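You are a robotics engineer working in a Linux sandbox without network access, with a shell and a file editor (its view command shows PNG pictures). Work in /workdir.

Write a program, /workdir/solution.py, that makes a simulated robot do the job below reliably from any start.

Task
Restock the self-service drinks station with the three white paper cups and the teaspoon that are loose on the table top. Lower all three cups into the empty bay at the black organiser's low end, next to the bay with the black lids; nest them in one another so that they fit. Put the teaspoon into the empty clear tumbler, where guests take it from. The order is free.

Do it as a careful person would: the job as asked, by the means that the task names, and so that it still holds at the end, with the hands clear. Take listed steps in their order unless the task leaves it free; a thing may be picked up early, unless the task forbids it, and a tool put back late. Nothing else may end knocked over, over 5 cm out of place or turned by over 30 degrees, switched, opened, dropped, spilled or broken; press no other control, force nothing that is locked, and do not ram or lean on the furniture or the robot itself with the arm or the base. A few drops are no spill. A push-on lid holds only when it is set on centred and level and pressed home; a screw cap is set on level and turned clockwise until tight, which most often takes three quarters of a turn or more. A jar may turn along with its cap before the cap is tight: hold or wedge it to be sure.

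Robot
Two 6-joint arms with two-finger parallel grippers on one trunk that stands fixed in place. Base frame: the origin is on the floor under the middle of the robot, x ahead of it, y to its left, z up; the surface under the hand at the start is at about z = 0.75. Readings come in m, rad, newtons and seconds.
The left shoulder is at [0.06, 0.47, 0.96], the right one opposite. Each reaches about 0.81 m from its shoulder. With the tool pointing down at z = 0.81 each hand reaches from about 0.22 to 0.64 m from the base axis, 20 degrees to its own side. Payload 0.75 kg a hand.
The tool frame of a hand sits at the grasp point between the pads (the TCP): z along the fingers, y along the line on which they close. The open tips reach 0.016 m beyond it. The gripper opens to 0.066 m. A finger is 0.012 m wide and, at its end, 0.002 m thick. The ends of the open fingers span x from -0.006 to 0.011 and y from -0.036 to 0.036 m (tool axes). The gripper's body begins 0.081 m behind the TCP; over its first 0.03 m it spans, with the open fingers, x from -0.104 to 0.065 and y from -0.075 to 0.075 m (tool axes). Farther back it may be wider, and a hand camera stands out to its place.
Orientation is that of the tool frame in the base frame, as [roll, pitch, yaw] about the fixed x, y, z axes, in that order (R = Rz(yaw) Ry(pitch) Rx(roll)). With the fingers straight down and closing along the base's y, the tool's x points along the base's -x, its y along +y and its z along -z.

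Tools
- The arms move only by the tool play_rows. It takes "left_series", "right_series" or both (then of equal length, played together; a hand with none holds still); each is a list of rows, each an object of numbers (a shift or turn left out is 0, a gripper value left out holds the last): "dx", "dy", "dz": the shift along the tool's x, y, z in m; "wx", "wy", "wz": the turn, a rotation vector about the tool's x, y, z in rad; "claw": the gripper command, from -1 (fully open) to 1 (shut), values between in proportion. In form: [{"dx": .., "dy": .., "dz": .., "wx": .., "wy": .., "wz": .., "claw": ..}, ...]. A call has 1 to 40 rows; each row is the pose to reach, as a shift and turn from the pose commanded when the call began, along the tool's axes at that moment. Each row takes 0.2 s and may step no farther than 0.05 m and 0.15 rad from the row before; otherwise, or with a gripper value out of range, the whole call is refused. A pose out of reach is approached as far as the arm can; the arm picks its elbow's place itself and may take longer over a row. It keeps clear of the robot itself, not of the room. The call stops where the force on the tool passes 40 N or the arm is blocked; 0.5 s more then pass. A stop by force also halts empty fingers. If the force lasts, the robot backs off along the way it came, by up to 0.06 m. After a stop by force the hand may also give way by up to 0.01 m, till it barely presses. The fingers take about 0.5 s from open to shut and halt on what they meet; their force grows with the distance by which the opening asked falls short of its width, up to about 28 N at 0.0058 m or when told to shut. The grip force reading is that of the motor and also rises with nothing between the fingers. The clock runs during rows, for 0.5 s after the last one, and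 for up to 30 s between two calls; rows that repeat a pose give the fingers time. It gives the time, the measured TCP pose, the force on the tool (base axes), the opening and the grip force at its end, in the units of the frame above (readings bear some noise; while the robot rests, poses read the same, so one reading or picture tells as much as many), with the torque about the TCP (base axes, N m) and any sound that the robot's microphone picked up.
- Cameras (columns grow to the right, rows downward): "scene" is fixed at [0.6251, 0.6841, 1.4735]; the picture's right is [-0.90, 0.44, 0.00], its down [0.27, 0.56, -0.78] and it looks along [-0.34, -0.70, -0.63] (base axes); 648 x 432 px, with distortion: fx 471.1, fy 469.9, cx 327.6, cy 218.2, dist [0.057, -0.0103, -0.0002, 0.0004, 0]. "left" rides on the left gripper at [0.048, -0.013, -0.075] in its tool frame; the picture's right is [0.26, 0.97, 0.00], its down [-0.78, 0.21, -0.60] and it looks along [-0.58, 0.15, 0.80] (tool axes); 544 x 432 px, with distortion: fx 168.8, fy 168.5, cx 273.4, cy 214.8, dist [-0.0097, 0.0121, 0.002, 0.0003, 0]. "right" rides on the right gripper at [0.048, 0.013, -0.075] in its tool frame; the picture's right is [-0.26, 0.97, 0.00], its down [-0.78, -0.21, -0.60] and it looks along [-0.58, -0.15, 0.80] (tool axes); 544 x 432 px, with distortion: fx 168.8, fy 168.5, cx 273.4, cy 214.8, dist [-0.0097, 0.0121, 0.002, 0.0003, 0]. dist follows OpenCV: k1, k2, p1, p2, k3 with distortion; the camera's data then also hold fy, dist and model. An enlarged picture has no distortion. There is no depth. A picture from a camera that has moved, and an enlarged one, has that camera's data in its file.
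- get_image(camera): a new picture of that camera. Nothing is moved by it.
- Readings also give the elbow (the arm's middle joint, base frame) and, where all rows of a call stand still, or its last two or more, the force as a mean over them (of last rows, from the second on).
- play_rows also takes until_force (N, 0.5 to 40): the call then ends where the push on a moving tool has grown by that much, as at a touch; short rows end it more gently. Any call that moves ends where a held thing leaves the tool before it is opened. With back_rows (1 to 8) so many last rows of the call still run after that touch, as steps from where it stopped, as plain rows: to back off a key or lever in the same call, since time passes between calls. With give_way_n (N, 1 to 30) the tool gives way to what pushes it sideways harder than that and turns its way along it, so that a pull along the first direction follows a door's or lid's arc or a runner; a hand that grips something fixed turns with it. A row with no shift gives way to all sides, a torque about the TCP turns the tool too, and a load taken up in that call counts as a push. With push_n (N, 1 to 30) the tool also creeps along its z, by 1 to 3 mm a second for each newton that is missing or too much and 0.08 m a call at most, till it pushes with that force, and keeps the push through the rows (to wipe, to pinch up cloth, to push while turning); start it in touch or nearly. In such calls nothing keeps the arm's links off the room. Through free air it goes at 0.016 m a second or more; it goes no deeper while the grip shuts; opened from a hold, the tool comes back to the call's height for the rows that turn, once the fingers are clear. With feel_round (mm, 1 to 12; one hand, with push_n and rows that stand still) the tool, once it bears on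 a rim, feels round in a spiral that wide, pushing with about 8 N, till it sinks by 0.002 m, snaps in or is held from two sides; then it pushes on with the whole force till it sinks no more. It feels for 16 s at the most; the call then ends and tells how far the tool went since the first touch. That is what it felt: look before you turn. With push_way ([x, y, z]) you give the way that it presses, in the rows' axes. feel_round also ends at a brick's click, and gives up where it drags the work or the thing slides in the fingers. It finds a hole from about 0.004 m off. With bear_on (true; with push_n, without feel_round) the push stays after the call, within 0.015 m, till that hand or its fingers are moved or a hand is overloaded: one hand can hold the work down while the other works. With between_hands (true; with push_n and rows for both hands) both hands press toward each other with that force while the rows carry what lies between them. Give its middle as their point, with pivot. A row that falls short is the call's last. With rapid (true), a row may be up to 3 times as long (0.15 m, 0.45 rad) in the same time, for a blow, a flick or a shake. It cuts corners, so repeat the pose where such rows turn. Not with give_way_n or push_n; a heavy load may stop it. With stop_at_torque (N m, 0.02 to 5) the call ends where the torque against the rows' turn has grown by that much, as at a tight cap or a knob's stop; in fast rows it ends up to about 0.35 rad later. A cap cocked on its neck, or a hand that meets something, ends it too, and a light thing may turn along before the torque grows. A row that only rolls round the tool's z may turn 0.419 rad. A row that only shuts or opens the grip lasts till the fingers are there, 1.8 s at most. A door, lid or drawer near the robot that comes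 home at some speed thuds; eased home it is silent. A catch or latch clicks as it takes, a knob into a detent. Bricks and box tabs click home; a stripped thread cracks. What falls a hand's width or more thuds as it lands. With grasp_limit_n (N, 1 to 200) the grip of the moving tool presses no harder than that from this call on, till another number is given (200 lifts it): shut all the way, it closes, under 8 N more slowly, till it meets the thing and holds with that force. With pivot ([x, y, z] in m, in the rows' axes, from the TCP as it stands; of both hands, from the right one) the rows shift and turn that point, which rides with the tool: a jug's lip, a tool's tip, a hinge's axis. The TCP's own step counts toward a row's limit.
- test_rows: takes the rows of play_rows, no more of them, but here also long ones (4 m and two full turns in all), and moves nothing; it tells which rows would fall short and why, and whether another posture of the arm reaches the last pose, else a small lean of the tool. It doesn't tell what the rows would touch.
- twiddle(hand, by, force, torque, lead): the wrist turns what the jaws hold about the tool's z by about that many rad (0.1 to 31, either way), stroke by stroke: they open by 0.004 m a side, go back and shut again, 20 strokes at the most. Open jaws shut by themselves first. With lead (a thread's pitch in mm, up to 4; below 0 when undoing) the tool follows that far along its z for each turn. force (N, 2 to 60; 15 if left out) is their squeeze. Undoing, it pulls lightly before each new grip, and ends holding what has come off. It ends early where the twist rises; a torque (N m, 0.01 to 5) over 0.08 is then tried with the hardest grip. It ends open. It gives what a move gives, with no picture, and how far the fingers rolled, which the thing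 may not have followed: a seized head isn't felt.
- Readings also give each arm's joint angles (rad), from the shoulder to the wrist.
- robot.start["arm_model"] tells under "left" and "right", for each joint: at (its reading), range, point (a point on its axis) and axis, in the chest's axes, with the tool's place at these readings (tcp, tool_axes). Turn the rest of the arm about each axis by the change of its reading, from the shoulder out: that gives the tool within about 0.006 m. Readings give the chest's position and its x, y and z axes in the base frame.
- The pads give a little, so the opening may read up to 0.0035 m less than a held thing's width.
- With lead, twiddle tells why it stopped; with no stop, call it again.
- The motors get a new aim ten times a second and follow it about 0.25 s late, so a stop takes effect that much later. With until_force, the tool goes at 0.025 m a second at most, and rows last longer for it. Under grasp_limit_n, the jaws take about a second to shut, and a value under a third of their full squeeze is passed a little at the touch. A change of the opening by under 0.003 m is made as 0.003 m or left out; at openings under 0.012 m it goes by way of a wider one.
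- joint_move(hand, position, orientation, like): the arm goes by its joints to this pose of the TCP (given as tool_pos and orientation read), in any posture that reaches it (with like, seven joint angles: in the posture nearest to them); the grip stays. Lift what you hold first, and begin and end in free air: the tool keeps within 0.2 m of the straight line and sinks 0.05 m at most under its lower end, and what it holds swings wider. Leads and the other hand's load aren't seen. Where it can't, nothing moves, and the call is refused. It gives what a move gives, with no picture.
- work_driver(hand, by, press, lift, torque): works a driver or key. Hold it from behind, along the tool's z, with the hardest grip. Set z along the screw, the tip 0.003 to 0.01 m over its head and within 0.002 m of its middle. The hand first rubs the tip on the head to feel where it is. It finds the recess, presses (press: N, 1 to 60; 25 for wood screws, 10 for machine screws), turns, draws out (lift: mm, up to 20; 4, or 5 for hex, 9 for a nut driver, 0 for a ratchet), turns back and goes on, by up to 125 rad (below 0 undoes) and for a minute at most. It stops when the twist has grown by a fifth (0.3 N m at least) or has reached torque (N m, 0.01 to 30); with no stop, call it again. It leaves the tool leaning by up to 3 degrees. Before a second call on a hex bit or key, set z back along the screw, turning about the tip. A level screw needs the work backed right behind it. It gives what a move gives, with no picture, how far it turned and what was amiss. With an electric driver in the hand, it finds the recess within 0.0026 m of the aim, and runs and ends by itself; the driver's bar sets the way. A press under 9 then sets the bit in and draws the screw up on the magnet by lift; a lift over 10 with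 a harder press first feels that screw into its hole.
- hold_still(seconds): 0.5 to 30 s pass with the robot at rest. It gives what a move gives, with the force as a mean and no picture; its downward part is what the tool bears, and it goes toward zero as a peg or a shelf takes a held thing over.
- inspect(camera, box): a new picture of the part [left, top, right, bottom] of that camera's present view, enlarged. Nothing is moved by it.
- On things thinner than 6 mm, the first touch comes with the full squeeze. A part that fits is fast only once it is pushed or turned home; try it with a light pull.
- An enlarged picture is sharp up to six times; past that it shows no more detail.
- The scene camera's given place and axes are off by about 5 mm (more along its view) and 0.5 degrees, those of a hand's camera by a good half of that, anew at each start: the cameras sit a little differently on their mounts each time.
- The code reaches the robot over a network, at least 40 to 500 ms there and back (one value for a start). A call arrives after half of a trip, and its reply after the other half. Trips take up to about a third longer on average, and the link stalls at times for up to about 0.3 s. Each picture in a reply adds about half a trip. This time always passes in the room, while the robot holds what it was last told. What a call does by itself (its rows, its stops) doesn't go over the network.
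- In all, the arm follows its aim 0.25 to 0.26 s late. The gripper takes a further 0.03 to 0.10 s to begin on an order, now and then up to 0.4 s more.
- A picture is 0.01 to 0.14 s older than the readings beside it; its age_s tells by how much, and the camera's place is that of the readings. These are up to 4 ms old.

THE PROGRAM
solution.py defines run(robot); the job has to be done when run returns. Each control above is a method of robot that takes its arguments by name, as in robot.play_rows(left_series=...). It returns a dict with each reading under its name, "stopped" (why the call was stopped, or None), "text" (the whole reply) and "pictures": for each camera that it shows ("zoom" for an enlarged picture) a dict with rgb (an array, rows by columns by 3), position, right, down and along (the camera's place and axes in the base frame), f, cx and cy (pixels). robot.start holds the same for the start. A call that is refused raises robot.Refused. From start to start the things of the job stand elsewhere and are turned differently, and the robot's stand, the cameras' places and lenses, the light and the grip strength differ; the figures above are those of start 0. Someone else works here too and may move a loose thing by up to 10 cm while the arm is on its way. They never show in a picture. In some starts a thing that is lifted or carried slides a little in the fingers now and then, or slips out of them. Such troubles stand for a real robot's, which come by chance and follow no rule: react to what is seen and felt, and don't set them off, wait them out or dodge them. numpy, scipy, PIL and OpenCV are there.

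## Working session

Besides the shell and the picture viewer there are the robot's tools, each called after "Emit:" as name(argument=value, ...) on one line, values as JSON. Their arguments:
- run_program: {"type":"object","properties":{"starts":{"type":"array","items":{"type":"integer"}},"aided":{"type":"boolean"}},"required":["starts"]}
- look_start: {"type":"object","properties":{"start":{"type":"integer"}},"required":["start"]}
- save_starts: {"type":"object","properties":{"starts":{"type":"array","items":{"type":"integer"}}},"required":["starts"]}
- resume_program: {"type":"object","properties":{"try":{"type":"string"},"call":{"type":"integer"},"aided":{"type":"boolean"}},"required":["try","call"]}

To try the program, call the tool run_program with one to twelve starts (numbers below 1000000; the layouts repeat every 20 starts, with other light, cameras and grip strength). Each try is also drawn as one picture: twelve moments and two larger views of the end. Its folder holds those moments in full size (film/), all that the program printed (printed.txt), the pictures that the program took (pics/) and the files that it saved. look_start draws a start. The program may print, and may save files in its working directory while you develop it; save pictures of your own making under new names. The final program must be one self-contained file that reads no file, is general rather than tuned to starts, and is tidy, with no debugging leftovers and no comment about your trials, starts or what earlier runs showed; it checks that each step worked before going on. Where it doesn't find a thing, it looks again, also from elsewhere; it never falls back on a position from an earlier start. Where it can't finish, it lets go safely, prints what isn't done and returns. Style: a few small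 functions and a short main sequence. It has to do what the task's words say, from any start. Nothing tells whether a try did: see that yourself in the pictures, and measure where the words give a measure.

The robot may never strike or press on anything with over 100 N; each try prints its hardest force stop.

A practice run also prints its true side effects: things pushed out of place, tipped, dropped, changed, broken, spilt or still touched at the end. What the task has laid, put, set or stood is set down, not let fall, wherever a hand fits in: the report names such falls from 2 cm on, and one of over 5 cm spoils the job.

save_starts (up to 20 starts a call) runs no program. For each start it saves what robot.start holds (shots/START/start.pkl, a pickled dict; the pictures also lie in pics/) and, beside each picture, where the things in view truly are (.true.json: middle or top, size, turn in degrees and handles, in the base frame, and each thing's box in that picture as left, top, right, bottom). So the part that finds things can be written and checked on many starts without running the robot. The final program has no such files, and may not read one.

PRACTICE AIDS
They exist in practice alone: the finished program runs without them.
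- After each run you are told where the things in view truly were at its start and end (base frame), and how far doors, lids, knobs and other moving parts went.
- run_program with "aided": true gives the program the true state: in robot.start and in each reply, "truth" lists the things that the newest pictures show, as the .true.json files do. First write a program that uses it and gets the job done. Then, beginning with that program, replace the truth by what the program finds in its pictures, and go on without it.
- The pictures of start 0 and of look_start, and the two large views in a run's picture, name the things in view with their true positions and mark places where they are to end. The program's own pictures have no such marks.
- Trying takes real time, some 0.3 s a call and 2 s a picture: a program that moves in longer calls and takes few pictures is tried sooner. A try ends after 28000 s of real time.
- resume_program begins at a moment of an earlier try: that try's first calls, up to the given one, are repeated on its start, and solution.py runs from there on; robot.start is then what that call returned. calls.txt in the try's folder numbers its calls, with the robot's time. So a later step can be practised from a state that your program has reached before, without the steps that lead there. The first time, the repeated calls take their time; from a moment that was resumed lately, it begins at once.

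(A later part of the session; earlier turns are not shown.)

```bash
cd /workdir; cat dev/b_shapes.py dev/c_robot.py
```

```text
# ---------------------------------------------------------------- the shapes of the things

CUP_RIM, CUP_BASE, CUP_HEIGHT, NEST_STEP = 0.0435, 0.0288, 0.129, 0.016
CUP_TAPER = (CUP_RIM + 0.0005 - CUP_BASE) / CUP_HEIGHT
CUP_ON_SIDE = pose(rot([0, np.pi / 2 - 0.125, 0]), [0, 0, 0.0445])
TUMBLER_RIM, TUMBLER_HEIGHT, TUMBLER_DEPTH = 0.039, 0.091, 0.080
BAYS = np.array([[0.055, 0.056, 0.003], [0.055, -0.070, 0.003]])  # floors of the organiser's two low bays
LID_TOP, LIDS_HEIGHT = 0.040, 0.047
SPOON_TIP = np.array([0.069, 0.0, 0.010])
SPOON_FACE_DOWN = pose(rot([0, 0.07, 0]) @ rot([np.pi, 0, 0]), [0, 0, 0.016])


def ring(radius, half_width, shade):
    """The shape of a round rim about the origin."""
    outline = wire(circle(radius, 73), half_width, shade, gap=1)
    return lambda eye: outline


cup_rim, tumbler_rim, lid_top = ring(CUP_RIM, 0.0012, 1), ring(TUMBLER_RIM, 0.0011, -1), ring(LID_TOP, 0, 0)


def cup(eye):
    """A cup with its origin in the middle of its rim: the rim and, seen from outside, the sides and the foot."""
    top = CUP_BASE + CUP_TAPER * CUP_HEIGHT
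    cosine = (top + CUP_TAPER * eye[2]) / max(np.hypot(eye[0], eye[1]), 1e-6)
    if abs(cosine) > 0.95:
        return cup_rim(eye)
    angles = np.arctan2(eye[1], eye[0]) + np.linspace(-1, 1, 17) * np.arccos(cosine)
    foot = [CUP_BASE * heading(angle) - CUP_HEIGHT * UP for angle in angles]
    first, last = ((top - 0.01 * CUP_TAPER) * heading(angle) - 0.01 * UP for angle in angles[[0, -1]])
    return np.r_[cup_rim(eye), wire([first, *foot, last], gap=0.006)]


def fallen_cup(eye):
    """A cup on its side, with the origin on the table under its mouth and x out of the mouth."""
    return carried(CUP_ON_SIDE, cup(apply(inverse(CUP_ON_SIDE), eye)))


def spoon_outline():
    """The teaspoon as it lies, with the origin on the table under its middle and x towards the bowl."""
    handle = np.array([[-0.070, 0.0025, 0.0025], [-0.066, 0.0046, 0.0020], [-0.060, 0.0046, 0.0012],
                       [-0.050, 0.0045, 0.0017], [-0.035, 0.0039, 0.0038], [-0.020, 0.0033, 0.0070],
                       [0.000, 0.0026, 0.0106], [0.018, 0.0021, 0.0142]])
    bowl = [[0.047 + 0.0223 * np.cos(a), 0.0145 * np.sin(a), 0.010] for a in np.linspace(-2.75, 2.75, 29)]
    return np.r_[wire([*handle[::-1], *handle * [1, -1, 1]]), wire(bowl)]


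def organiser_outline():
    """The organiser's upper edge, with the origin on the table under the middle of its low end."""
    side = np.array([[0.0, 0.1265, 0.0513], [0.179, 0.1265, 0.133], [0.289, 0.1265, 0.1337]])
    return np.r_[wire([*side, *side[::-1] * [1, -1, 1]], gap=0.01),
                 wire([[0, 0.1265, 0.0545], [0, -0.1265, 0.0545]], gap=0.01)]


def finger_outline():
    """The edges of the open fingers that the hand's own camera sees, in the tool's frame."""
    inner = np.array([[-0.0139, 0.0364, -0.019], [-0.0012, 0.033, 0.016], [0.0085, 0.033, 0.016]])
    outer = np.array([[0.0085, 0.0341, 0.016], [0.0153, 0.0498, -0.019]])
    return np.concatenate([wire(edge * [1, side, 1], gap=0.002) for edge in (inner, outer) for side in (-1, 1)])


def fixed(outline):
    return lambda eye: outline


spoon, organiser, fingers = fixed(spoon_outline()), fixed(organiser_outline()), fixed(finger_outline())
turned_spoon = fixed(carried(SPOON_FACE_DOWN, spoon_outline()))


# ---------------------------------------------------------------- cameras and arms

class Camera:
    """One of the robot's cameras; error holds its calibration."""

    def __init__(self, robot, name):
        self.robot, self.name, self.lens = robot, name, robot.start["pictures"][name]

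    def enlarged(self, box):
        picture = self.robot.inspect(camera=self.name, box=[int(side) for side in box])["pictures"]["zoom"]
        return View(picture, self.placing(picture))

    def look_at(self, points, least=1.0):
        """Pictures, enlarged at least that many times, that together show the points."""
        whole = View(self.lens, self.placing())
        size, pixels, centre = whole.size, whole.project(points), whole.lens[:2, 2]
        spread = (((pixels - centre) / self.lens["f"]) ** 2).sum(axis=1, keepdims=True)
        pixels = centre + (pixels - centre) * (1 + self.lens["dist"][0] * np.minimum(spread, 1))
        pixels = pixels[whole.shows(pixels)]
        if len(pixels) == 0:
            return []
        low, high = np.maximum(pixels.min(axis=0) - 6, 0), np.minimum(pixels.max(axis=0) + 6, size)
        tile = size * np.clip(((high - low) / size).max(), 1 / 6, 1 / least)
        counts = np.maximum(np.ceil((high - low - 12) / (tile - 12) - 1e-6), 1)
        offsets = [(np.arange(n) - (n - 1) / 2) * (step - 12) for n, step in zip(counts, tile)]
        corners = [np.clip((low + high - tile) / 2 + [x, y], 0, size - tile) for x in offsets[0] for y in offsets[1]]
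        return [self.enlarged([*corner, *(corner + tile)]) for corner in corners
                if ((pixels >= corner) & (pixels <= corner + tile)).all(axis=1).any()]


class SceneCamera(Camera):
    ERROR_SPREAD = np.array([0.006] * 3 + [0.007] * 3)

    def __init__(self, robot):
        super().__init__(robot, "scene")
        self.error, self.given = np.zeros(6), camera_pose(self.lens)

    def placing(self, picture=None):
        return lambda: nudged(self.given, self.error)

    def tiles(self):
        """Enlarged pictures that cover the work area."""
        grid = Grid(TABLE + 0.05, 0.02)
        return self.look_at(grid.point(*np.indices((len(grid.x), len(grid.y))).reshape(2, -1)), least=2.5)


class Hand(Camera):
    """An arm with its gripper and camera. Poses are true ones: the readings corrected by the calibration
    (offsets of the joints, of the arm's foot, of the camera on its mount, and of the fingers)."""

    ERROR_SPREAD = np.r_[[0.03, 0.002, 0.002, 0.07, 0.07, 0.07], [0.01] * 3, [0.007] * 3, [0.003] * 3, [0.005] * 3]
    OPEN = 0.066

    def __init__(self, robot, name):
        super().__init__(robot, name)
        self.side = 1 if name == "left" else -1
        self.chain = Chain(robot.start["arm_model"][name], robot.start["chest position"])
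        self.shoulder = self.chain.points[1]
        self.error, self.finger_offset = np.zeros(len(self.ERROR_SPREAD)), np.zeros(3)
        self.mount = inverse(self.read(robot.start)) @ camera_pose(self.lens)
        self.aim, self.lags, self.ways = self.angles, np.zeros((3, 6)), np.zeros(6, int)

    def read(self, reply):
        tool = pose(Rotation.from_euler("xyz", reply[self.name + "_orientation"]).as_matrix(),
                    reply[self.name + "_tool_pos"])
        self.angles = np.array(reply[self.name + "_joint angles"])[JOINTS]
        self.angles = self.angles_for(tool)
        self.width = reply[self.name + "_width"]
        return tool

    def angles_for(self, read_tool):
        """Joint angles from a read pose, which is given more finely than they are."""
        angles = self.chain.solve(read_tool, self.angles)
        return self.angles if angles is None else angles

    def foot(self):
        return nudged(pose(place=self.shoulder), self.error[6:12]) @ pose(place=-self.shoulder)

    def flange(self, angles):
        return self.foot() @ self.chain.forward(angles + self.error[:6])

    def tool(self, angles=None):
        return self.flange(self.angles if angles is None else angles) @ pose(place=self.finger_offset)

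    def placing(self, picture=None):
        if picture is not None:
            self.angles = self.angles_for(camera_pose(picture) @ inverse(self.mount))
        angles = self.angles
        return lambda: self.flange(angles) @ nudged(self.mount, self.error[12:])

    def find_fingers(self, views):
        """Finds where the fingers truly are from pictures of this hand's camera."""
        views = [copy(view) for view in views]
        for view in views:
            view.locate = lambda: nudged(self.mount, self.error[12:])
        self.finger_offset = fit(views, fingers, np.eye(4), [0.002] * 3 + [0] * 3, reach=0.008)[:3, 3]

    def radial(self, point):
        """The heading from the shoulder to the point."""
        return np.arctan2(point[1] - self.shoulder[1], point[0] - self.shoulder[0])

    def posture(self, goal, near=None):
        """Joint angles for a pose, well clear of the limits and of the stretched and straight-wrist postures."""
        flange = inverse(self.foot()) @ goal @ pose(place=-self.finger_offset)
        seed = self.chain.rough_solution(flange) if near is None else near + self.error[:6]
        angles = None if seed is None else self.chain.solve(flange, seed)
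        if angles is None:
            return None
        angles = angles - self.error[:6]
        return angles if self.freedom(angles) > 0 else None

    def freedom(self, angles):
        """How far the posture is from the nearest limit."""
        low, high = self.chain.limits.T
        return min((angles - low).min() - 0.03, (high - angles).min() - 0.03, angles[2] - 0.72, angles[4] - 0.2)

    def line(self, goal, start=None, step=0.01):
        """Postures along the straight way to a pose, or None where the arm cannot follow it."""
        path = [self.angles if start is None else start]
        first = self.tool(path[0])
        change = difference(first, goal)
        count = int(np.ceil(max(np.linalg.norm(change[:3]) / step, np.linalg.norm(change[3:]) / (5 * step), 1)))
        for part in np.arange(1, count + 1) / count:
            path.append(self.posture(nudged(first, change * part), path[-1]))
            if path[-1] is None:
                return None
        return path[1:]

    def play(self, aims, width=None):
        """Sends joint aims as rows; a stop leaves the commanded pose only roughly known."""
        origin, rows = inverse(self.chain.forward(self.aim)), []
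        for aim in aims:
            step = origin @ self.chain.forward(aim)
            rows.append(dict(zip(("dx", "dy", "dz", "wx", "wy", "wz"), map(float, np.r_[step[:3, 3], rotvec(step)]))))
            if width is not None:
                rows[-1]["claw"] = float(1 - 2 * width / self.OPEN)
        try:
            reply = self.robot.play_rows(**{self.name + "_series": rows})
        except self.robot.Refused as refusal:
            raise Trouble(f"the {self.name} arm refused a move: {refusal}")
        self.read(reply)
        self.aim = aims[-1]
        if reply["stopped"]:
            self.aim, self.ways[:] = self.angles, 0
            raise Trouble(f"the {self.name} arm stopped: {reply['stopped']}")

    def follow(self, path, width=None):
        """Moves through postures. Each joint is aimed ahead by the lag that its friction last showed in that
        direction."""
        for first in range(0, len(path), 39):
            before, lag, aims = self.angles, self.aim - self.angles, []
            for angles in path[first:first + 39] + [path[first:first + 39][-1]]:
                moves = np.abs(angles - before) > 0.0004
                self.ways = np.where(moves, np.sign(angles - before), self.ways).astype(int)
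                wanted = np.where(self.ways == 0, lag, self.lags[self.ways, range(6)])
                before, lag = np.where(moves, angles, before), lag + np.clip(wanted - lag, -0.025, 0.025)
                aims.append(angles + lag)
            self.play(aims, width)
            self.lags[self.ways, range(6)] = np.clip(self.aim - self.angles, -0.06, 0.06)

    def sweep(self, goal, start=None):
        """Postures evenly spaced in the joints up to the goal posture."""
        start = self.angles if start is None else start
        count = int(np.ceil(max(np.abs(goal - start) @ [0.6, 0.6, 0.45, 0.2, 0.2, 0] / 0.025,
                                np.abs(goal - start).sum() / 0.1, 1)))
        return list(np.linspace(start, goal, count + 1)[1:])

    def jump(self, goal):
        """A move by the joints through free air, after which the commanded pose is known."""
        tool = self.chain.forward(goal)
        self.read(self.robot.joint_move(hand=self.name, position=tool[:3, 3].tolist(),
                                        orientation=Rotation.from_matrix(tool[:3, :3]).as_euler("xyz").tolist(),
                                        like=np.insert(goal, 2, 0).tolist()))
        self.aim, self.ways[:] = goal, 0

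    def roam(self, goal):
        """Goes to a posture high above the table, with the fingers open."""
        try:
            self.follow(self.sweep(goal), self.OPEN)
        except Trouble:
            self.jump(goal)

    def parking(self):
        """The posture in which the arm is out of the way and out of the scene camera's view."""
        place = self.shoulder + [0.15, self.side * 0.22, 0.17]
        return self.posture(pose(tool_down(self.radial(place)), place))

    def park(self):
        self.roam(self.parking())
        self.jump(self.parking())

    def pictures_from(self, poses):
        """Takes a picture at each of the poses that is within reach, and parks."""
        views = []
        for goal in (goal for goal in map(self.posture, poses) if goal is not None):
            self.roam(goal)
            views.append(self.enlarged(HAND_VIEW))
        self.park()
        return views

    def move(self, goal, step=0.01):
        """Moves straight to a pose."""
        path = self.line(goal, step=step)
        if path is None:
            raise Trouble(f"the {self.name} arm cannot reach a pose")
        self.follow(path)

    def settle(self, goal, approach):
        """Comes in from the approach offset in stretches, each making up for the error of the one before."""
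        for part in (0.4, 0):
            self.move(shifted(goal, part * approach), step=0.004)
        if difference(goal, self.tool())[:3] @ unit(approach) > 0.002:
            self.move(goal)
        if np.linalg.norm(difference(goal, self.tool())[:3]) > 0.006:
            raise Trouble(f"the {self.name} arm does not get to its place")

    def grip(self, width):
        self.play([self.aim] * 4, width)

    def holds(self):
        return 0.0003 < self.width < 0.012


def calibrate(scene, hands):
    """Finds the errors of the arms and cameras from the table's pattern, seen by the scene camera and, in
    several postures, by each hand."""
    for hand in hands:
        hand.jump(hand.parking())
    tiles, own_views = scene.tiles(), []
    for hand in hands:
        own_views.append(hand.pictures_from(
            [pose(tool_down(hand.radial([x, hand.side * y]) + hand.side * roll, lean, hand.side * tip),
                  [x, hand.side * y, z]) for x, y, z, roll, lean, tip in CALIBRATION_POSES]))
    cameras = [scene, *hands]
    spread = np.concatenate([camera.ERROR_SPREAD for camera in cameras])

    def misfit(errors):
        for camera, error in zip(cameras, np.split(errors, np.cumsum([len(c.error) for c in cameras]))):
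            camera.error = error
        fixed = tiles[0].locate()
        gaps = np.concatenate([on_table(view.locate(), own) - on_table(fixed, other) for view, own, other in pairs])
        gaps = gaps[:, :2].ravel() / cell * (scene.given[2, 3] - TABLE) / (fixed[2, 3] - TABLE)
        return np.r_[gaps / (1 + gaps ** 2) ** 0.25, errors / spread]

    errors = np.zeros(len(spread))
    for cell, reach in ((0.002, 0.07), (0.001, 0.006)):
        grid = Grid(TABLE, cell)
        reference, pairs = merged([texture(tile, grid) for tile in tiles]), []
        for view in sum(own_views, []):
            own, other = match_texture(texture(view, grid), reference, grid, reach)
            pairs.append((view, apply(inverse(view.locate()), own), apply(inverse(tiles[0].locate()), other)))
        errors = least_squares(misfit, errors, x_scale=spread).x
        misfit(errors)
    for hand, views in zip(hands, own_views):
        hand.find_fingers(views)
```

```bash
cd /workdir; cat dev/d_plan.py
```

```text
# ---------------------------------------------------------------- what is on the table

class Layout:
    """The things on the table, as found in a set of pictures; None stands for one that was not found.
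    The bay is the empty one's floor in the organiser's frame, if that is known already."""

    def __init__(self, views, bay):
        self.organiser = likeliest(find(views, organiser, [TABLE], turns=90, cell=0.004, count=3), 0.33)
        self.tumbler = likeliest(find(views, tumbler_rim, [TABLE + TUMBLER_HEIGHT], lift=0.001), 0.55)
        self.bay = self.empty_bay(views) if bay is None and self.organiser is not None else bay
        self.floor = None if self.organiser is None or self.bay is None else apply(self.organiser, self.bay)
        self.stack, self.cups = None, []
        self.add_cups(likely(find(views, cup_rim, TABLE + CUP_HEIGHT + NEST_STEP * np.arange(3), lift=0.003), 0.6))
        if len(self.cups) + self.stacked() < 3:
            fallen = likely(find(views, fallen_cup, [TABLE], turns=48, cell=0.004), 0.5)
            self.add_cups(frame @ CUP_ON_SIDE for frame in fallen)
        self.spoon_kind, self.spoon = self.find_spoon(views)
        self.spoon_placed = self.spoon is not None and self.spoon[2, 3] > TABLE + 0.03

    def empty_bay(self, views):
        guesses = [self.organiser @ pose(place=bay + LIDS_HEIGHT * UP) for bay in BAYS]
        lids = [score for score, _ in rated(views, lid_top, guesses, [0.004, 0.004, 0.003, 0, 0, 0])]
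        return BAYS[np.argmin(lids)] if np.ptp(lids) > 0.25 else None

    def find_spoon(self, views):
        """Its kind and pose: face up or down, on the table or in the tumbler, whose own edges call for more proof."""
        found = []
        for kind, placed in product((Spoon, TurnedSpoon), (False, True)):
            if not placed:
                fits = find(views, kind.shape, [TABLE], turns=90, count=12)
            else:
                guesses = [kind.leaning(self.tumbler, turn, 0.63, 0) for turn in TURNS if self.tumbler is not None]
                fits = rated(views, kind.shape, guesses, [0.003, 0.003, 0.002, 0.1, 0.04, 0.12])
            found += [(kind.likeness(views, frame) - 0.1 * placed, (kind, frame)) for _, frame in fits]
            if likely(found, 0.7):
                break
        return likeliest(found, 0.56) or (Spoon, None)

    def add_cups(self, frames):
        for frame in frames:
            if any(apart(frame[:3, 3], other[:3, 3]) < 0.04 for other in self.all_cups()):
                continue
            if self.floor is not None and apart(frame[:3, 3], self.floor) < 0.045 and frame[2, 2] > 0.9:
                self.stack = frame
            else:
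                self.cups.append(frame)

    def all_cups(self):
        return self.cups + ([] if self.stack is None else [self.stack])

    def stacked(self):
        return 0 if self.stack is None else 1 + round((self.stack[2, 3] - self.floor[2] - CUP_HEIGHT) / NEST_STEP)

    def complete(self):
        found = all(thing is not None for thing in (self.floor, self.tumbler, self.spoon))
        return found and len(self.cups) + self.stacked() == 3

    def undone(self):
        """What is left of the job, in words."""
        cups = [f"only {self.stacked()} of the cups seen in the bay"] if self.stacked() < 3 else []
        return cups + ([] if self.spoon_placed else ["the teaspoon not seen in the tumbler"])

    def blocks(self, leave_out=None):
        """Upright solids round the things and the robot's stand: frame of the top, half sizes, corner radius."""
        blocks = [(pose(place=[0, 0, 0.834]), [0.168, 1], 0)]
        if self.organiser is not None:
            blocks += [(self.organiser @ pose(place=[x, 0, top]), [0.289 - x, 0.127], 0)
                       for x, top in ((0.1445, 0.075), (0.17, 0.10), (0.195, 0.135))]
        if self.tumbler is not None:
            blocks.append((self.tumbler, [0, 0], TUMBLER_RIM + 0.002))
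        for frame in (frame for frame in self.all_cups() if frame is not leave_out):
            for depth, radius in ((0, CUP_RIM), (0.5, 0.037), (1, CUP_BASE)):
                middle = apply(frame, -depth * CUP_HEIGHT * UP)
                blocks.append((pose(place=middle + radius * np.hypot(*frame[:2, 2]) * UP), [0, 0], radius + 0.002))
        return blocks


def apart(point, other):
    return np.linalg.norm(point[:2] - other[:2])


def clearance(points, blocks):
    """The least distance from the points to the blocks."""
    gaps = []
    for frame, half, radius in blocks:
        local = apply(inverse(frame), points)
        beside = np.linalg.norm(np.maximum(np.abs(local[:, :2]) - half, 0), axis=1) - radius
        gaps.append(np.maximum(beside, local[:, 2]).min())
    return min(gaps)


# ---------------------------------------------------------------- how things are held and where they go
#
# Grips are poses of the tool in a thing's frame; targets are poses that a thing may end in. Each comes with
# a cost. A spread tells fit() how far off a thing may be, and least is the support that counts as seen.

TURNS = np.arange(24) * np.pi / 12


class Cup:
    name, shape, opening, least, least_held = "cup", staticmethod(cup), 0.028, 0.7, 0.5
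    body = np.r_[circle(CUP_RIM), circle(0.037, height=-CUP_HEIGHT / 2), circle(CUP_BASE, height=-CUP_HEIGHT)]
    spread, spread_held = [0.004, 0.004, 0.002, 0.015, 0.015, 0], [0.003, 0.003, 0.003, 0.05, 0.05, 0]

    @staticmethod
    def grips():
        """Pinches of the wall at the rim."""
        for lean, side, turn in product((0.44, 0.7, 0.95), (1, -1), TURNS):
            axes = tool_down(turn, 0, -side * 0.1) @ rot([0, -lean, 0])
            wall = 0.0427 * heading(turn - side * np.pi / 2) - 0.007 * UP
            yield pose(axes, wall - axes @ [0.003, 0, 0.008]), 0.5 * (lean - 0.44) + 0.15 * (side < 0)

    @staticmethod
    def approach(frame):
        return 0.035 * frame[:3, 2]

    @staticmethod
    def resting(point):
        return [(pose(rot(UP * turn), point + CUP_HEIGHT * UP), 0) for turn in TURNS]


class Spoon:
    name, shape, opening, least, least_held = "teaspoon", staticmethod(spoon), 0.02, 0.58, 0.2
    body = spoon(UP)[::4, :3]
    spread, spread_held = [0.0025, 0.0025, 0, 0, 0, 0.04], [0.002, 0.001, 0.0015, 0.03, 0.05, 0.015]
    spots = [(-0.019, 0), (-0.004, 0), (0.008, 0), (-0.012, 0.2), (0.002, 0.2), (0.004, 0.4)]  # along, tip

    @classmethod
    def likeness(cls, views, frame):
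        """A rating for which handle and bowl must both show, as any straight rim looks like a handle."""
        outline = cls.shape(UP)
        parts = outline[outline[:, 0] < 0.02], outline[outline[:, 0] >= 0.02]
        return np.sqrt(np.prod([rating(views, fixed(part), frame) for part in parts]))

    @classmethod
    def grips(cls):
        """Pinches of the handle where it arches, with the fingertips just clear of the table, by choice with the
        camera on the side of the bowl."""
        spots = sorted({(along, way * tip) for along, tip in cls.spots for way in (1, -1)})
        for (along, tip), side, lean in product(spots, (1, -1), (0.6, 0.45, 0.3, 0.15, 0, -0.15, -0.35)):
            axes = tool_down(np.pi * (side > 0), 0, tip) @ rot([0, side * lean, 0])
            place = [along, 0, 0.001 + 0.005 * abs(lean) + 0.01 * abs(tip)]
            cost = 0.25 * abs(lean - 0.35) + 0.7 * abs(tip) + 0.15 * (side < 0) + 4 * abs(along + 0.019)
            yield pose(axes, place - axes @ [0.0037, 0, 0.016]), cost

    @staticmethod
    def approach(frame):
        return 0.03 * UP

    @staticmethod
    def resting(point):
        return [(pose(rot(UP * turn), point), 0) for turn in TURNS]

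    @staticmethod
    def leaning(tumbler, turn, tilt, roll):
        """The pose in which the spoon stands on its bowl, across the middle of the tumbler."""
        axes, depth = rot(UP * turn) @ rot([0, np.pi / 2 - tilt, 0]) @ rot([roll, 0, 0]), TUMBLER_DEPTH - 0.005
        return pose(axes, tumbler[:3, 3] + depth * (np.tan(tilt) / 2 * heading(turn) - UP) - axes @ SPOON_TIP)


class TurnedSpoon(Spoon):
    """The teaspoon face down, as it may lie after a fall."""
    shape = staticmethod(turned_spoon)
    spots = [(-0.019, 0), (-0.035, 0), (-0.024, 0.2), (-0.03, 0.4)]


class EmptyBay:
    name, shape, spread, least, rise = "organiser", staticmethod(organiser), [0.003, 0.003, 0, 0, 0, 0.01], 0.33, 0.115

    def __init__(self, layout):
        self.frame, self.bay = layout.organiser, layout.bay

    def targets(self):
        return Cup.resting(apply(self.frame, self.bay) + 0.002 * UP)


class Stack:
    name, shape, spread, least, rise = "stack", staticmethod(cup_rim), [0.004, 0.004, 0.002, 0.02, 0.02, 0], 0.6, 0.128

    def __init__(self, layout):
        self.frame = layout.stack

    def targets(self):
        return Cup.resting(self.frame[:3, 3] + (NEST_STEP + 0.006 - CUP_HEIGHT) * UP)


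class Tumbler:
    name, shape, spread, least, rise = "tumbler", staticmethod(tumbler_rim), [0.004, 0.004, 0.001, 0, 0, 0], 0.45, 0.095

    def __init__(self, layout):
        self.frame = layout.tumbler

    def targets(self):
        return [(Spoon.leaning(self.frame, turn, tilt, roll), 0.4 * abs(tilt - 0.4) + 0.3 * abs(roll))
                for tilt, roll, turn in product((0.52, 0.36, 0.2), (0, -0.35, 0.35), TURNS)]


class Stopover:
    """A free spot in front of the robot, by choice one from which a hand easily takes the thing on to its place."""
    name, frame, rise = "table", None, 0.05

    def __init__(self, hands, kind, place, blocks, keep_off=()):
        onward = [(best_release(hand, grip, place, blocks)[0] - cost, hand, grip)
                  for hand in hands for grip, cost in kind.grips() if cost < 0.15]
        onward = sorted(onward, key=lambda option: -option[0])[:5]
        points = [np.array([x, y, TABLE + 0.002]) for x, y in product((0.30, 0.36, 0.42), np.arange(-0.12, 0.3, 0.06))]
        frames = [frame for point in points if clearance(point[None] - UP, [*blocks, *keep_off]) > 0.085
                  for frame, _ in kind.resting(point)]
        scores = [max(min(score, ease(hand, frame @ grip, kind.approach(frame), GRIPPER, blocks))
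                      for score, hand, grip in onward) for frame in frames]
        self.options = [(frame, min(MOST_EASE - score, 2)) for frame, score in zip(frames, scores)]

    def targets(self):
        return self.options


# ---------------------------------------------------------------- choosing grips and ways

def box(x, y, z):
    """Points that fill a box."""
    axes = [np.linspace(low, high, 2 + int((high - low) / 0.03)) for low, high in (x, y, z)]
    return np.stack(np.meshgrid(*axes), axis=-1).reshape(-1, 3)


GRIPPER, PALM = (np.concatenate([box(*spans) for spans in GRIPPER_BOXES[first:]]) for first in (0, 2))
MOST_EASE = 0.5


def ease(hand, tool, approach, points, blocks):
    """How comfortably the hand takes a pose from the approach offset, the points keeping clear of the blocks."""
    poses = (tool, shifted(tool, approach))
    gap = min(min(clearance(apply(each, points), blocks), apply(each, PALM)[:, 2].min() - TABLE) for each in poses)
    postures = [hand.posture(each) if gap > 0.008 else None for each in poses]
    if any(angles is None or hand.freedom(angles) < 0.08 for angles in postures) or np.ptp(postures, axis=0).max() > 1:
        return -np.inf
    return min(MOST_EASE, 20 * gap, *map(hand.freedom, postures)) - np.abs(postures[0][[3, 5]]) @ [0.05, 0.03]


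def best_release(hand, grip, place, blocks, near=None):
    """The easiest pose of the tool that puts a held thing in its place, after its ease; near is a pose to keep to."""
    detour = lambda tool: 0 if near is None else np.linalg.norm(difference(near, tool) * [20, 20, 20, 2, 2, 2])
    options = [(cost + detour(target @ grip), target @ grip) for target, cost in place.targets()]
    best = -np.inf, None
    for cost, tool in sorted(options, key=lambda option: option[0]):
        if MOST_EASE - cost > best[0]:
            score = ease(hand, tool, place.rise * UP, PALM, blocks) - cost
            best = (score, tool) if score > best[0] else best
    return best


def best_grip(hands, kind, frame, place, blocks):
    """The hand and grip with which a thing is both taken and put in its place most easily, if any."""
    options = [(ease(hand, frame @ grip, kind.approach(frame), GRIPPER, blocks) - cost, cost, hand, grip)
               for hand in hands for grip, cost in kind.grips()]
    best = -np.inf, None, None
    for score, cost, hand, grip in sorted(options, key=lambda option: -option[0]):
        if score > best[0] + 0.02:
            score = min(score, best_release(hand, grip, place, blocks)[0] + 0.1 - cost)
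            best = (score, hand, grip) if score > best[0] else best
    return best[1:]


def is_clear(hand, path, points, blocks, margin):
    swept = np.concatenate([apply(hand.tool(angles), points) for angles in path])
    return min(clearance(swept, blocks), swept[:, 2].min() - TABLE) > margin


def way_up(hand, angles, points, height, blocks):
    """Postures from the given one up until all points pass that height. If the reach needs it, the way draws
    in towards the table in front of the shoulder."""
    tool, ways = hand.tool(angles), []
    rise = max(height - apply(tool, points)[:, 2].min(), 0)
    inward = unit((hand.shoulder + [0.25, 0, 0] - tool[:3, 3]) * [1, 1, 0])
    for pull in (0, 0.04, 0.08, 0.12):
        path = hand.line(shifted(tool, rise * UP + pull * inward), angles)
        if path and (pull == 0 or is_clear(hand, path, points, blocks, 0.008)):
            ways.append(path)
            if hand.freedom(path[-1]) > 0.15:
                break
    return max(ways, key=lambda path: hand.freedom(path[-1]), default=None)


def route(hand, goal, points, blocks, least_height):
    """A way to a pose: the postures up and across, and those down. It keeps as low as it may, and wide of the
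    round things, which someone may have moved."""
    goal = hand.posture(goal)
    if goal is not None:
        wide = [(frame, half, radius + 0.1 * (radius > 0)) for frame, half, radius in blocks]
        wide.append((pose(place=(least_height - 0.025) * UP), [1, 1], 0))
        ups, downs = ([way_up(hand, angles, points, least_height + 0.03 * step, blocks) for step in range(8)]
                      for angles in (hand.angles, goal))
        for i, j in sorted(product(range(8), repeat=2), key=np.linalg.norm):
            up, down = ups[i], downs[j]
            if up and down and is_clear(hand, across := hand.sweep(down[-1], up[-1]), points, wide, 0.02):
                return up + across, down[-2::-1] + [goal]
    raise Trouble(f"the {hand.name} arm finds no free way")
```

```bash
cd /workdir; cat dev/e_job.py; cat dev/debug.py; cat tmp/ed.py
```

```text
# ---------------------------------------------------------------- the job

class Transfer:
    """One hand taking one thing from its frame to a place."""

    def __init__(self, scene, hands, blocks, kind, frame, place):
        self.scene, self.hands, self.blocks, self.kind, self.frame, self.place = scene, hands, blocks, kind, frame, place
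        self.hand, self.grip = best_grip(hands, kind, frame, place, blocks)

    def sight(self, shape, guesses, spread, least, tool=None):
        """The exact pose of a thing near one of the guesses, from new close pictures; None if it is not there.
        The tool is that of the gripper that holds it."""
        outline = np.concatenate([apply(guess, shape(apply(inverse(guess), self.scene.given[:3, 3]))[:, :3])
                                  for guess in guesses])
        around = np.concatenate([outline + 0.01 * way for way in np.r_[np.eye(3), -np.eye(3)]])
        views = self.hand.look_at(around) + self.scene.look_at(around)
        for view in views:
            view.tool = tool
        frames = [fit(views, shape, guess, spread) for guess in guesses]
        doubts = [0.25 * np.linalg.norm(difference(guesses[0], guess)[3:]) for guess in guesses]
        return likeliest([(support(views, shape, frame)[:2] @ [1, 0.5] - doubt, frame)
                          for frame, doubt in zip(frames, doubts)], least)

    def confirm(self, thing, frame):
        """The exact pose of a thing that ought to stand at the frame."""
        frame = self.sight(thing.shape, [frame], thing.spread, thing.least)
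        if frame is None:
            raise Trouble(f"the {thing.name} is no longer where it was")
        return frame

    def check_grip(self, must_see=True):
        """Measures how the thing sits in the fingers, in which it may have swung or slid."""
        tool, kind = self.hand.tool(), self.kind
        guesses = [tool @ pose(rot([0, swing, 0])) @ inverse(self.grip) for swing in (0, -0.17, 0.17, -0.34, 0.34)]
        frame = self.sight(kind.shape, guesses, kind.spread_held, kind.least_held, tool) if self.hand.holds() else None
        if frame is not None:
            self.grip = inverse(frame) @ tool
        elif must_see:
            raise Trouble(f"the {kind.name} is not seen in the {self.hand.name} hand")

    def pick_up(self):
        hand, approach = self.hand, self.kind.approach(self.frame)
        for leg in route(hand, shifted(self.frame @ self.grip, approach), GRIPPER, self.blocks, TABLE + 0.155):
            hand.follow(leg, self.kind.opening)
            self.frame = self.confirm(self.kind, self.frame)
        goal = self.frame @ self.grip
        hand.move(shifted(goal, 0.75 * approach), step=0.004)
        try:
            hand.settle(goal, approach)
            hand.grip(0)
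            hand.move(shifted(hand.tool(), 0.025 * UP), step=0.005)
            self.check_grip()
        except Trouble:
            if hand.holds():
                hand.move(goal, step=0.004)
            self.release(approach)
            raise

    def aim_at(self, place, near=None):
        """The pose of the tool at which the thing is to be let go."""
        tool = best_release(self.hand, self.grip, place, self.blocks, near)[1]
        if tool is None:
            raise Trouble(f"the {self.hand.name} hand cannot bring the {self.kind.name} to the {place.name}")
        return tool

    def load(self):
        return np.r_[GRIPPER, apply(inverse(self.grip), self.kind.body)]

    def set_down(self, place):
        hand, goal = self.hand, self.aim_at(place)
        hand.follow(sum(route(hand, shifted(goal, place.rise * UP), self.load(), self.blocks, TABLE + 0.06), []))
        if place.frame is not None:
            place.frame = self.confirm(place, place.frame)
        for heights in ((place.rise - 0.008, 0.035), (0.027,)):
            self.check_grip(must_see=place.frame is not None)
            goal = self.aim_at(place, near=goal)
            for height in heights:
                hand.move(shifted(goal, height * UP), step=0.006)
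        try:
            hand.settle(goal, 0.03 * UP)
        except Trouble:
            if np.linalg.norm(difference(hand.tool(), goal)[:3]) > 0.01:
                raise
        self.release(0.04 * UP)

    def release(self, away):
        self.hand.grip(0.022)
        self.hand.move(shifted(self.hand.tool(), away), step=0.007)

    def put_aside(self):
        """Sets the thing on the table, away from where its place may have been moved to; failing that, lowers
        it as far as there is room."""
        hand = self.hand
        if self.place.frame is not None:
            keep_off = [(self.place.frame, [0, 0], 0.14)]
            self.place = Stopover(self.hands, self.kind, self.place, self.blocks, keep_off)
            self.blocks = self.blocks + keep_off
        if any(not hand.holds() or worked(self.set_down, self.place) for _ in range(3)):
            return
        while (path := hand.line(shifted(hand.tool(), -0.01 * UP))) and is_clear(hand, path, self.load(), self.blocks, 0):
            hand.follow(path)
        self.release(0.04 * UP)

    def rise(self):
        path = way_up(self.hand, self.hand.angles, GRIPPER, TABLE + 0.24, self.blocks)
        if path is None:
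            raise Trouble(f"the {self.hand.name} arm finds no way up")
        self.hand.follow(path)

    def carry_out(self):
        """Ends with the hand empty and parked, however the steps went."""
        worked(self.pick_up)
        for _ in range(2):
            if self.hand.holds():
                worked(self.set_down, self.place)
        if self.hand.holds():
            worked(self.put_aside)
        if not any(worked(self.rise) for _ in range(3)):
            raise Trouble(f"the {self.hand.name} arm is stuck")
        self.hand.park()


def worked(step, *arguments):
    try:
        step(*arguments)
        return True
    except Trouble as trouble:
        print(trouble)
        return False


def survey(scene, hands, bay):
    """Finds the things on the table; while any is missing it adds pictures from other places."""
    views = scene.tiles()
    for poses in SURVEYS:
        for hand in hands:
            views += hand.pictures_from([pose(tool_down(0, lean), [x, hand.side * y, z]) for x, y, z, lean in poses])
        layout = Layout(views, bay)
        if layout.complete():
            break
    return layout


def errands(layout):
    """What is to be moved, as kind, frame and place: cups nearest the bay first, then the spoon."""
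    if layout.floor is not None:
        for frame in sorted(layout.cups, key=lambda frame: apart(frame[:3, 3], layout.floor)):
            yield Cup, frame, (EmptyBay if layout.stack is None else Stack)(layout)
    if layout.spoon is not None and layout.tumbler is not None and not layout.spoon_placed:
        yield layout.spoon_kind, layout.spoon, Tumbler(layout)


def next_transfer(scene, hands, layout):
    """A thing straight to its place or, where no one hand can do that, to a stopover."""
    for direct, (kind, frame, place) in product((True, False), errands(layout)):
        blocks = layout.blocks(leave_out=frame)
        transfer = Transfer(scene, hands, blocks, kind, frame, place if direct else Stopover(hands, kind, place, blocks))
        if transfer.hand is not None:
            return transfer
    return None


def run(robot):
    scene, hands, layout = SceneCamera(robot), [Hand(robot, "left"), Hand(robot, "right")], None
    try:
        calibrate(scene, hands)
        layout = survey(scene, hands, None)
        for _ in range(MOST_TRANSFERS):
            transfer = next_transfer(scene, hands, layout) if layout.undone() else None
            if transfer is None:
                break
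            transfer.carry_out()
            layout = survey(scene, hands, layout.bay)
    except (Trouble, robot.Refused) as trouble:
        print("Gave up:", trouble)
    undone = ["nothing moved"] if layout is None else layout.undone()
    print("Not done: " + "; ".join(undone) if undone else "Done.")


import pickle, time, traceback, builtins
np.set_printoptions(suppress=True, precision=3, linewidth=200)
def log(*a):
    with open('log.txt', 'a') as f: builtins.print(*a, file=f)
def print(*a):
    log('>>', D['call'], *a); builtins.print(D['call'], *a)
_init = View.__init__
def _view_init(self, picture, locate):
    _init(self, picture, locate); self.picture = picture
View.__init__ = _view_init
def _dump(v): return dict(jpg=cv2.imencode('.jpg', v.picture['rgb'], [1, 97])[1], f=v.picture['f'], cx=v.picture['cx'], cy=v.picture['cy'], cam=v.locate())
D = dict(n=0, call=0, t=0, truth={}, last=None, views=[], fmax=0, widths=[])
class Proxy:
    def __init__(self, robot): self.r = robot; self.start = robot.start; self.Refused = robot.Refused
    def __getattr__(self, name):
        def call(**kw):
            reply = getattr(self.r, name)(**kw)
            D['call'] += 1; D['t'] = reply.get('t', D['t']); D['last'] = reply
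            for h in ('left', 'right'):
                if h + '_series' in kw:
                    f = np.linalg.norm(reply[h + '_ft_force'])
                    if f > 34: log('      force', D['call'], h, round(f), reply[h + '_joint angles'])
                    if reply[h + '_width'] < 0.012: D['widths'].append(reply[h + '_width'])
            if reply.get('stopped'): log('   STOP', D['call'], reply['stopped'], '|', reply['text'][:300].replace('\n', ' '))
            elif 'ound' in reply['text'] or 'thud' in reply['text']: log('   SOUND', D['call'], [l for l in reply['text'].split('\n') if 'ound' in l or 'thud' in l][:2])
            T = [t for t in reply.get('truth', []) if t['name'] in ('paper cup', 'teaspoon', 'tumbler') or 'bay' in t['name']]
            for t in T:
                p = np.array(t.get('centre', t.get('top')))
                old = D['truth'].setdefault(t['name'], [])
                if not any(np.linalg.norm(p - o) < 0.003 for o in old):
                    old.append(p); log('      truth', D['call'], name, t['name'], p, 'tilt', t.get('tilt'), 'yaw', t.get('yaw'), t.get('foot_top_z'))
            return reply
        return call
def _save(tag, views, **more):
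    D['n'] += 1
    pickle.dump(dict(views=[_dump(v) for v in views], **more), open(f'{D["n"]:03d}_{tag}.pkl', 'wb'))
    return D['n']
_likely = likely
def likely(found, least):
    D.setdefault('scores', []).append(np.round(sorted([s for s, _ in found], reverse=True)[:2], 2)); return _likely(found, least)
_layout = Layout.__init__
def _layout_init(self, views, *a):
    D['scores'] = []; t0 = time.process_time(); _layout(self, views, *a)
    f = lambda x: None if x is None else x[:3, 3]
    log(f'[{_save("survey", views)}] call {D["call"]} t {D["t"]:.0f} cpu {time.process_time() - t0:.0f} cups', *[np.r_[c[:3, 3], c[2, 2]] for c in self.cups], 'stack', f(self.stack), 'bay', self.floor, 'tumbler', f(self.tumbler), 'spoon', f(self.spoon), self.spoon_kind.__name__, 'scores', *D['scores'], '' if self.complete() else 'INCOMPLETE')
Layout.__init__ = _layout_init
_look = Camera.look_at
def _look2(self, points, least=1.0):
    views = _look(self, points, least); D['views'] = D['views'][-30:] + views; return views
Camera.look_at = _look2
_sight = Transfer.sight
def _sight2(self, shape, guesses, spread, least, tool=None):
    name = [k for k, v in globals().items() if v is shape][0]; D['views'] = []; D['scores'] = []
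    new = _sight(self, shape, guesses, spread, least, tool); frame = guesses[0]
    n = _save(name, D['views'], frame=frame, new=frame if new is None else new, tool=self.hand.tool(), spread=spread)
    log(f'  [{n}] call {D["call"]} {name}', *(['NOT SEEN'] if new is None else ['d', np.round(difference(frame, new) * 1000).astype(int), 'at', new[:3, 3]]), 'score', D['scores'][-1], 'w', self.hand.width)
    return new
Transfer.sight = _sight2
_next = next_transfer
def next_transfer(*a):
    t0 = time.process_time(); T = _next(*a)
    if T: log('  plan', T.kind.name, T.place.name, T.hand.name, 'q', T.hand.posture(T.frame @ T.grip), 'tool z', T.grip[:3, 2], 'at', apply(T.grip, [.0037, 0, .016]), 'cpu', round(time.process_time() - t0))
    return T
_settle = Hand.settle
def _settle2(self, goal, approach):
    _settle(self, goal, approach); log('  settled', np.round(difference(goal, self.tool()) * 1000, 1))
Hand.settle = _settle2
_grip = Hand.grip
def _grip2(self, width):
    _grip(self, width); log('  grip', width, 'call', D['call'], 'w', self.width, 'tool', self.tool()[:3, 3], 'q', self.angles, 'F', D['last'][self.name + '_ft_force'], 'widths', D['widths']); D['widths'] = []
Hand.grip = _grip2
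_calibrate = calibrate
def calibrate(scene, hands):
    _calibrate(scene, hands); log('cal', scene.error, *[np.r_[h.error[:6], h.finger_offset] for h in hands])
    pickle.dump([scene.error] + [(h.error, h.finger_offset) for h in hands], open('cal.pk', 'wb'))
_run = run
def run(robot):
    try: _run(Proxy(robot))
    except Exception: print(traceback.format_exc())
def edit(p,*pairs):
    p='/workdir/dev/'+p; s=open(p).read()
    for a,b in pairs:
        assert s.count(a)==1,(p,a,s.count(a)); s=s.replace(a,b)
    open(p,'w').write(s)
def between(p,a,b):
    s=open('/workdir/dev/'+p).read(); i=s.index(a); return s[i:s.index(b,i) if b else None]
```

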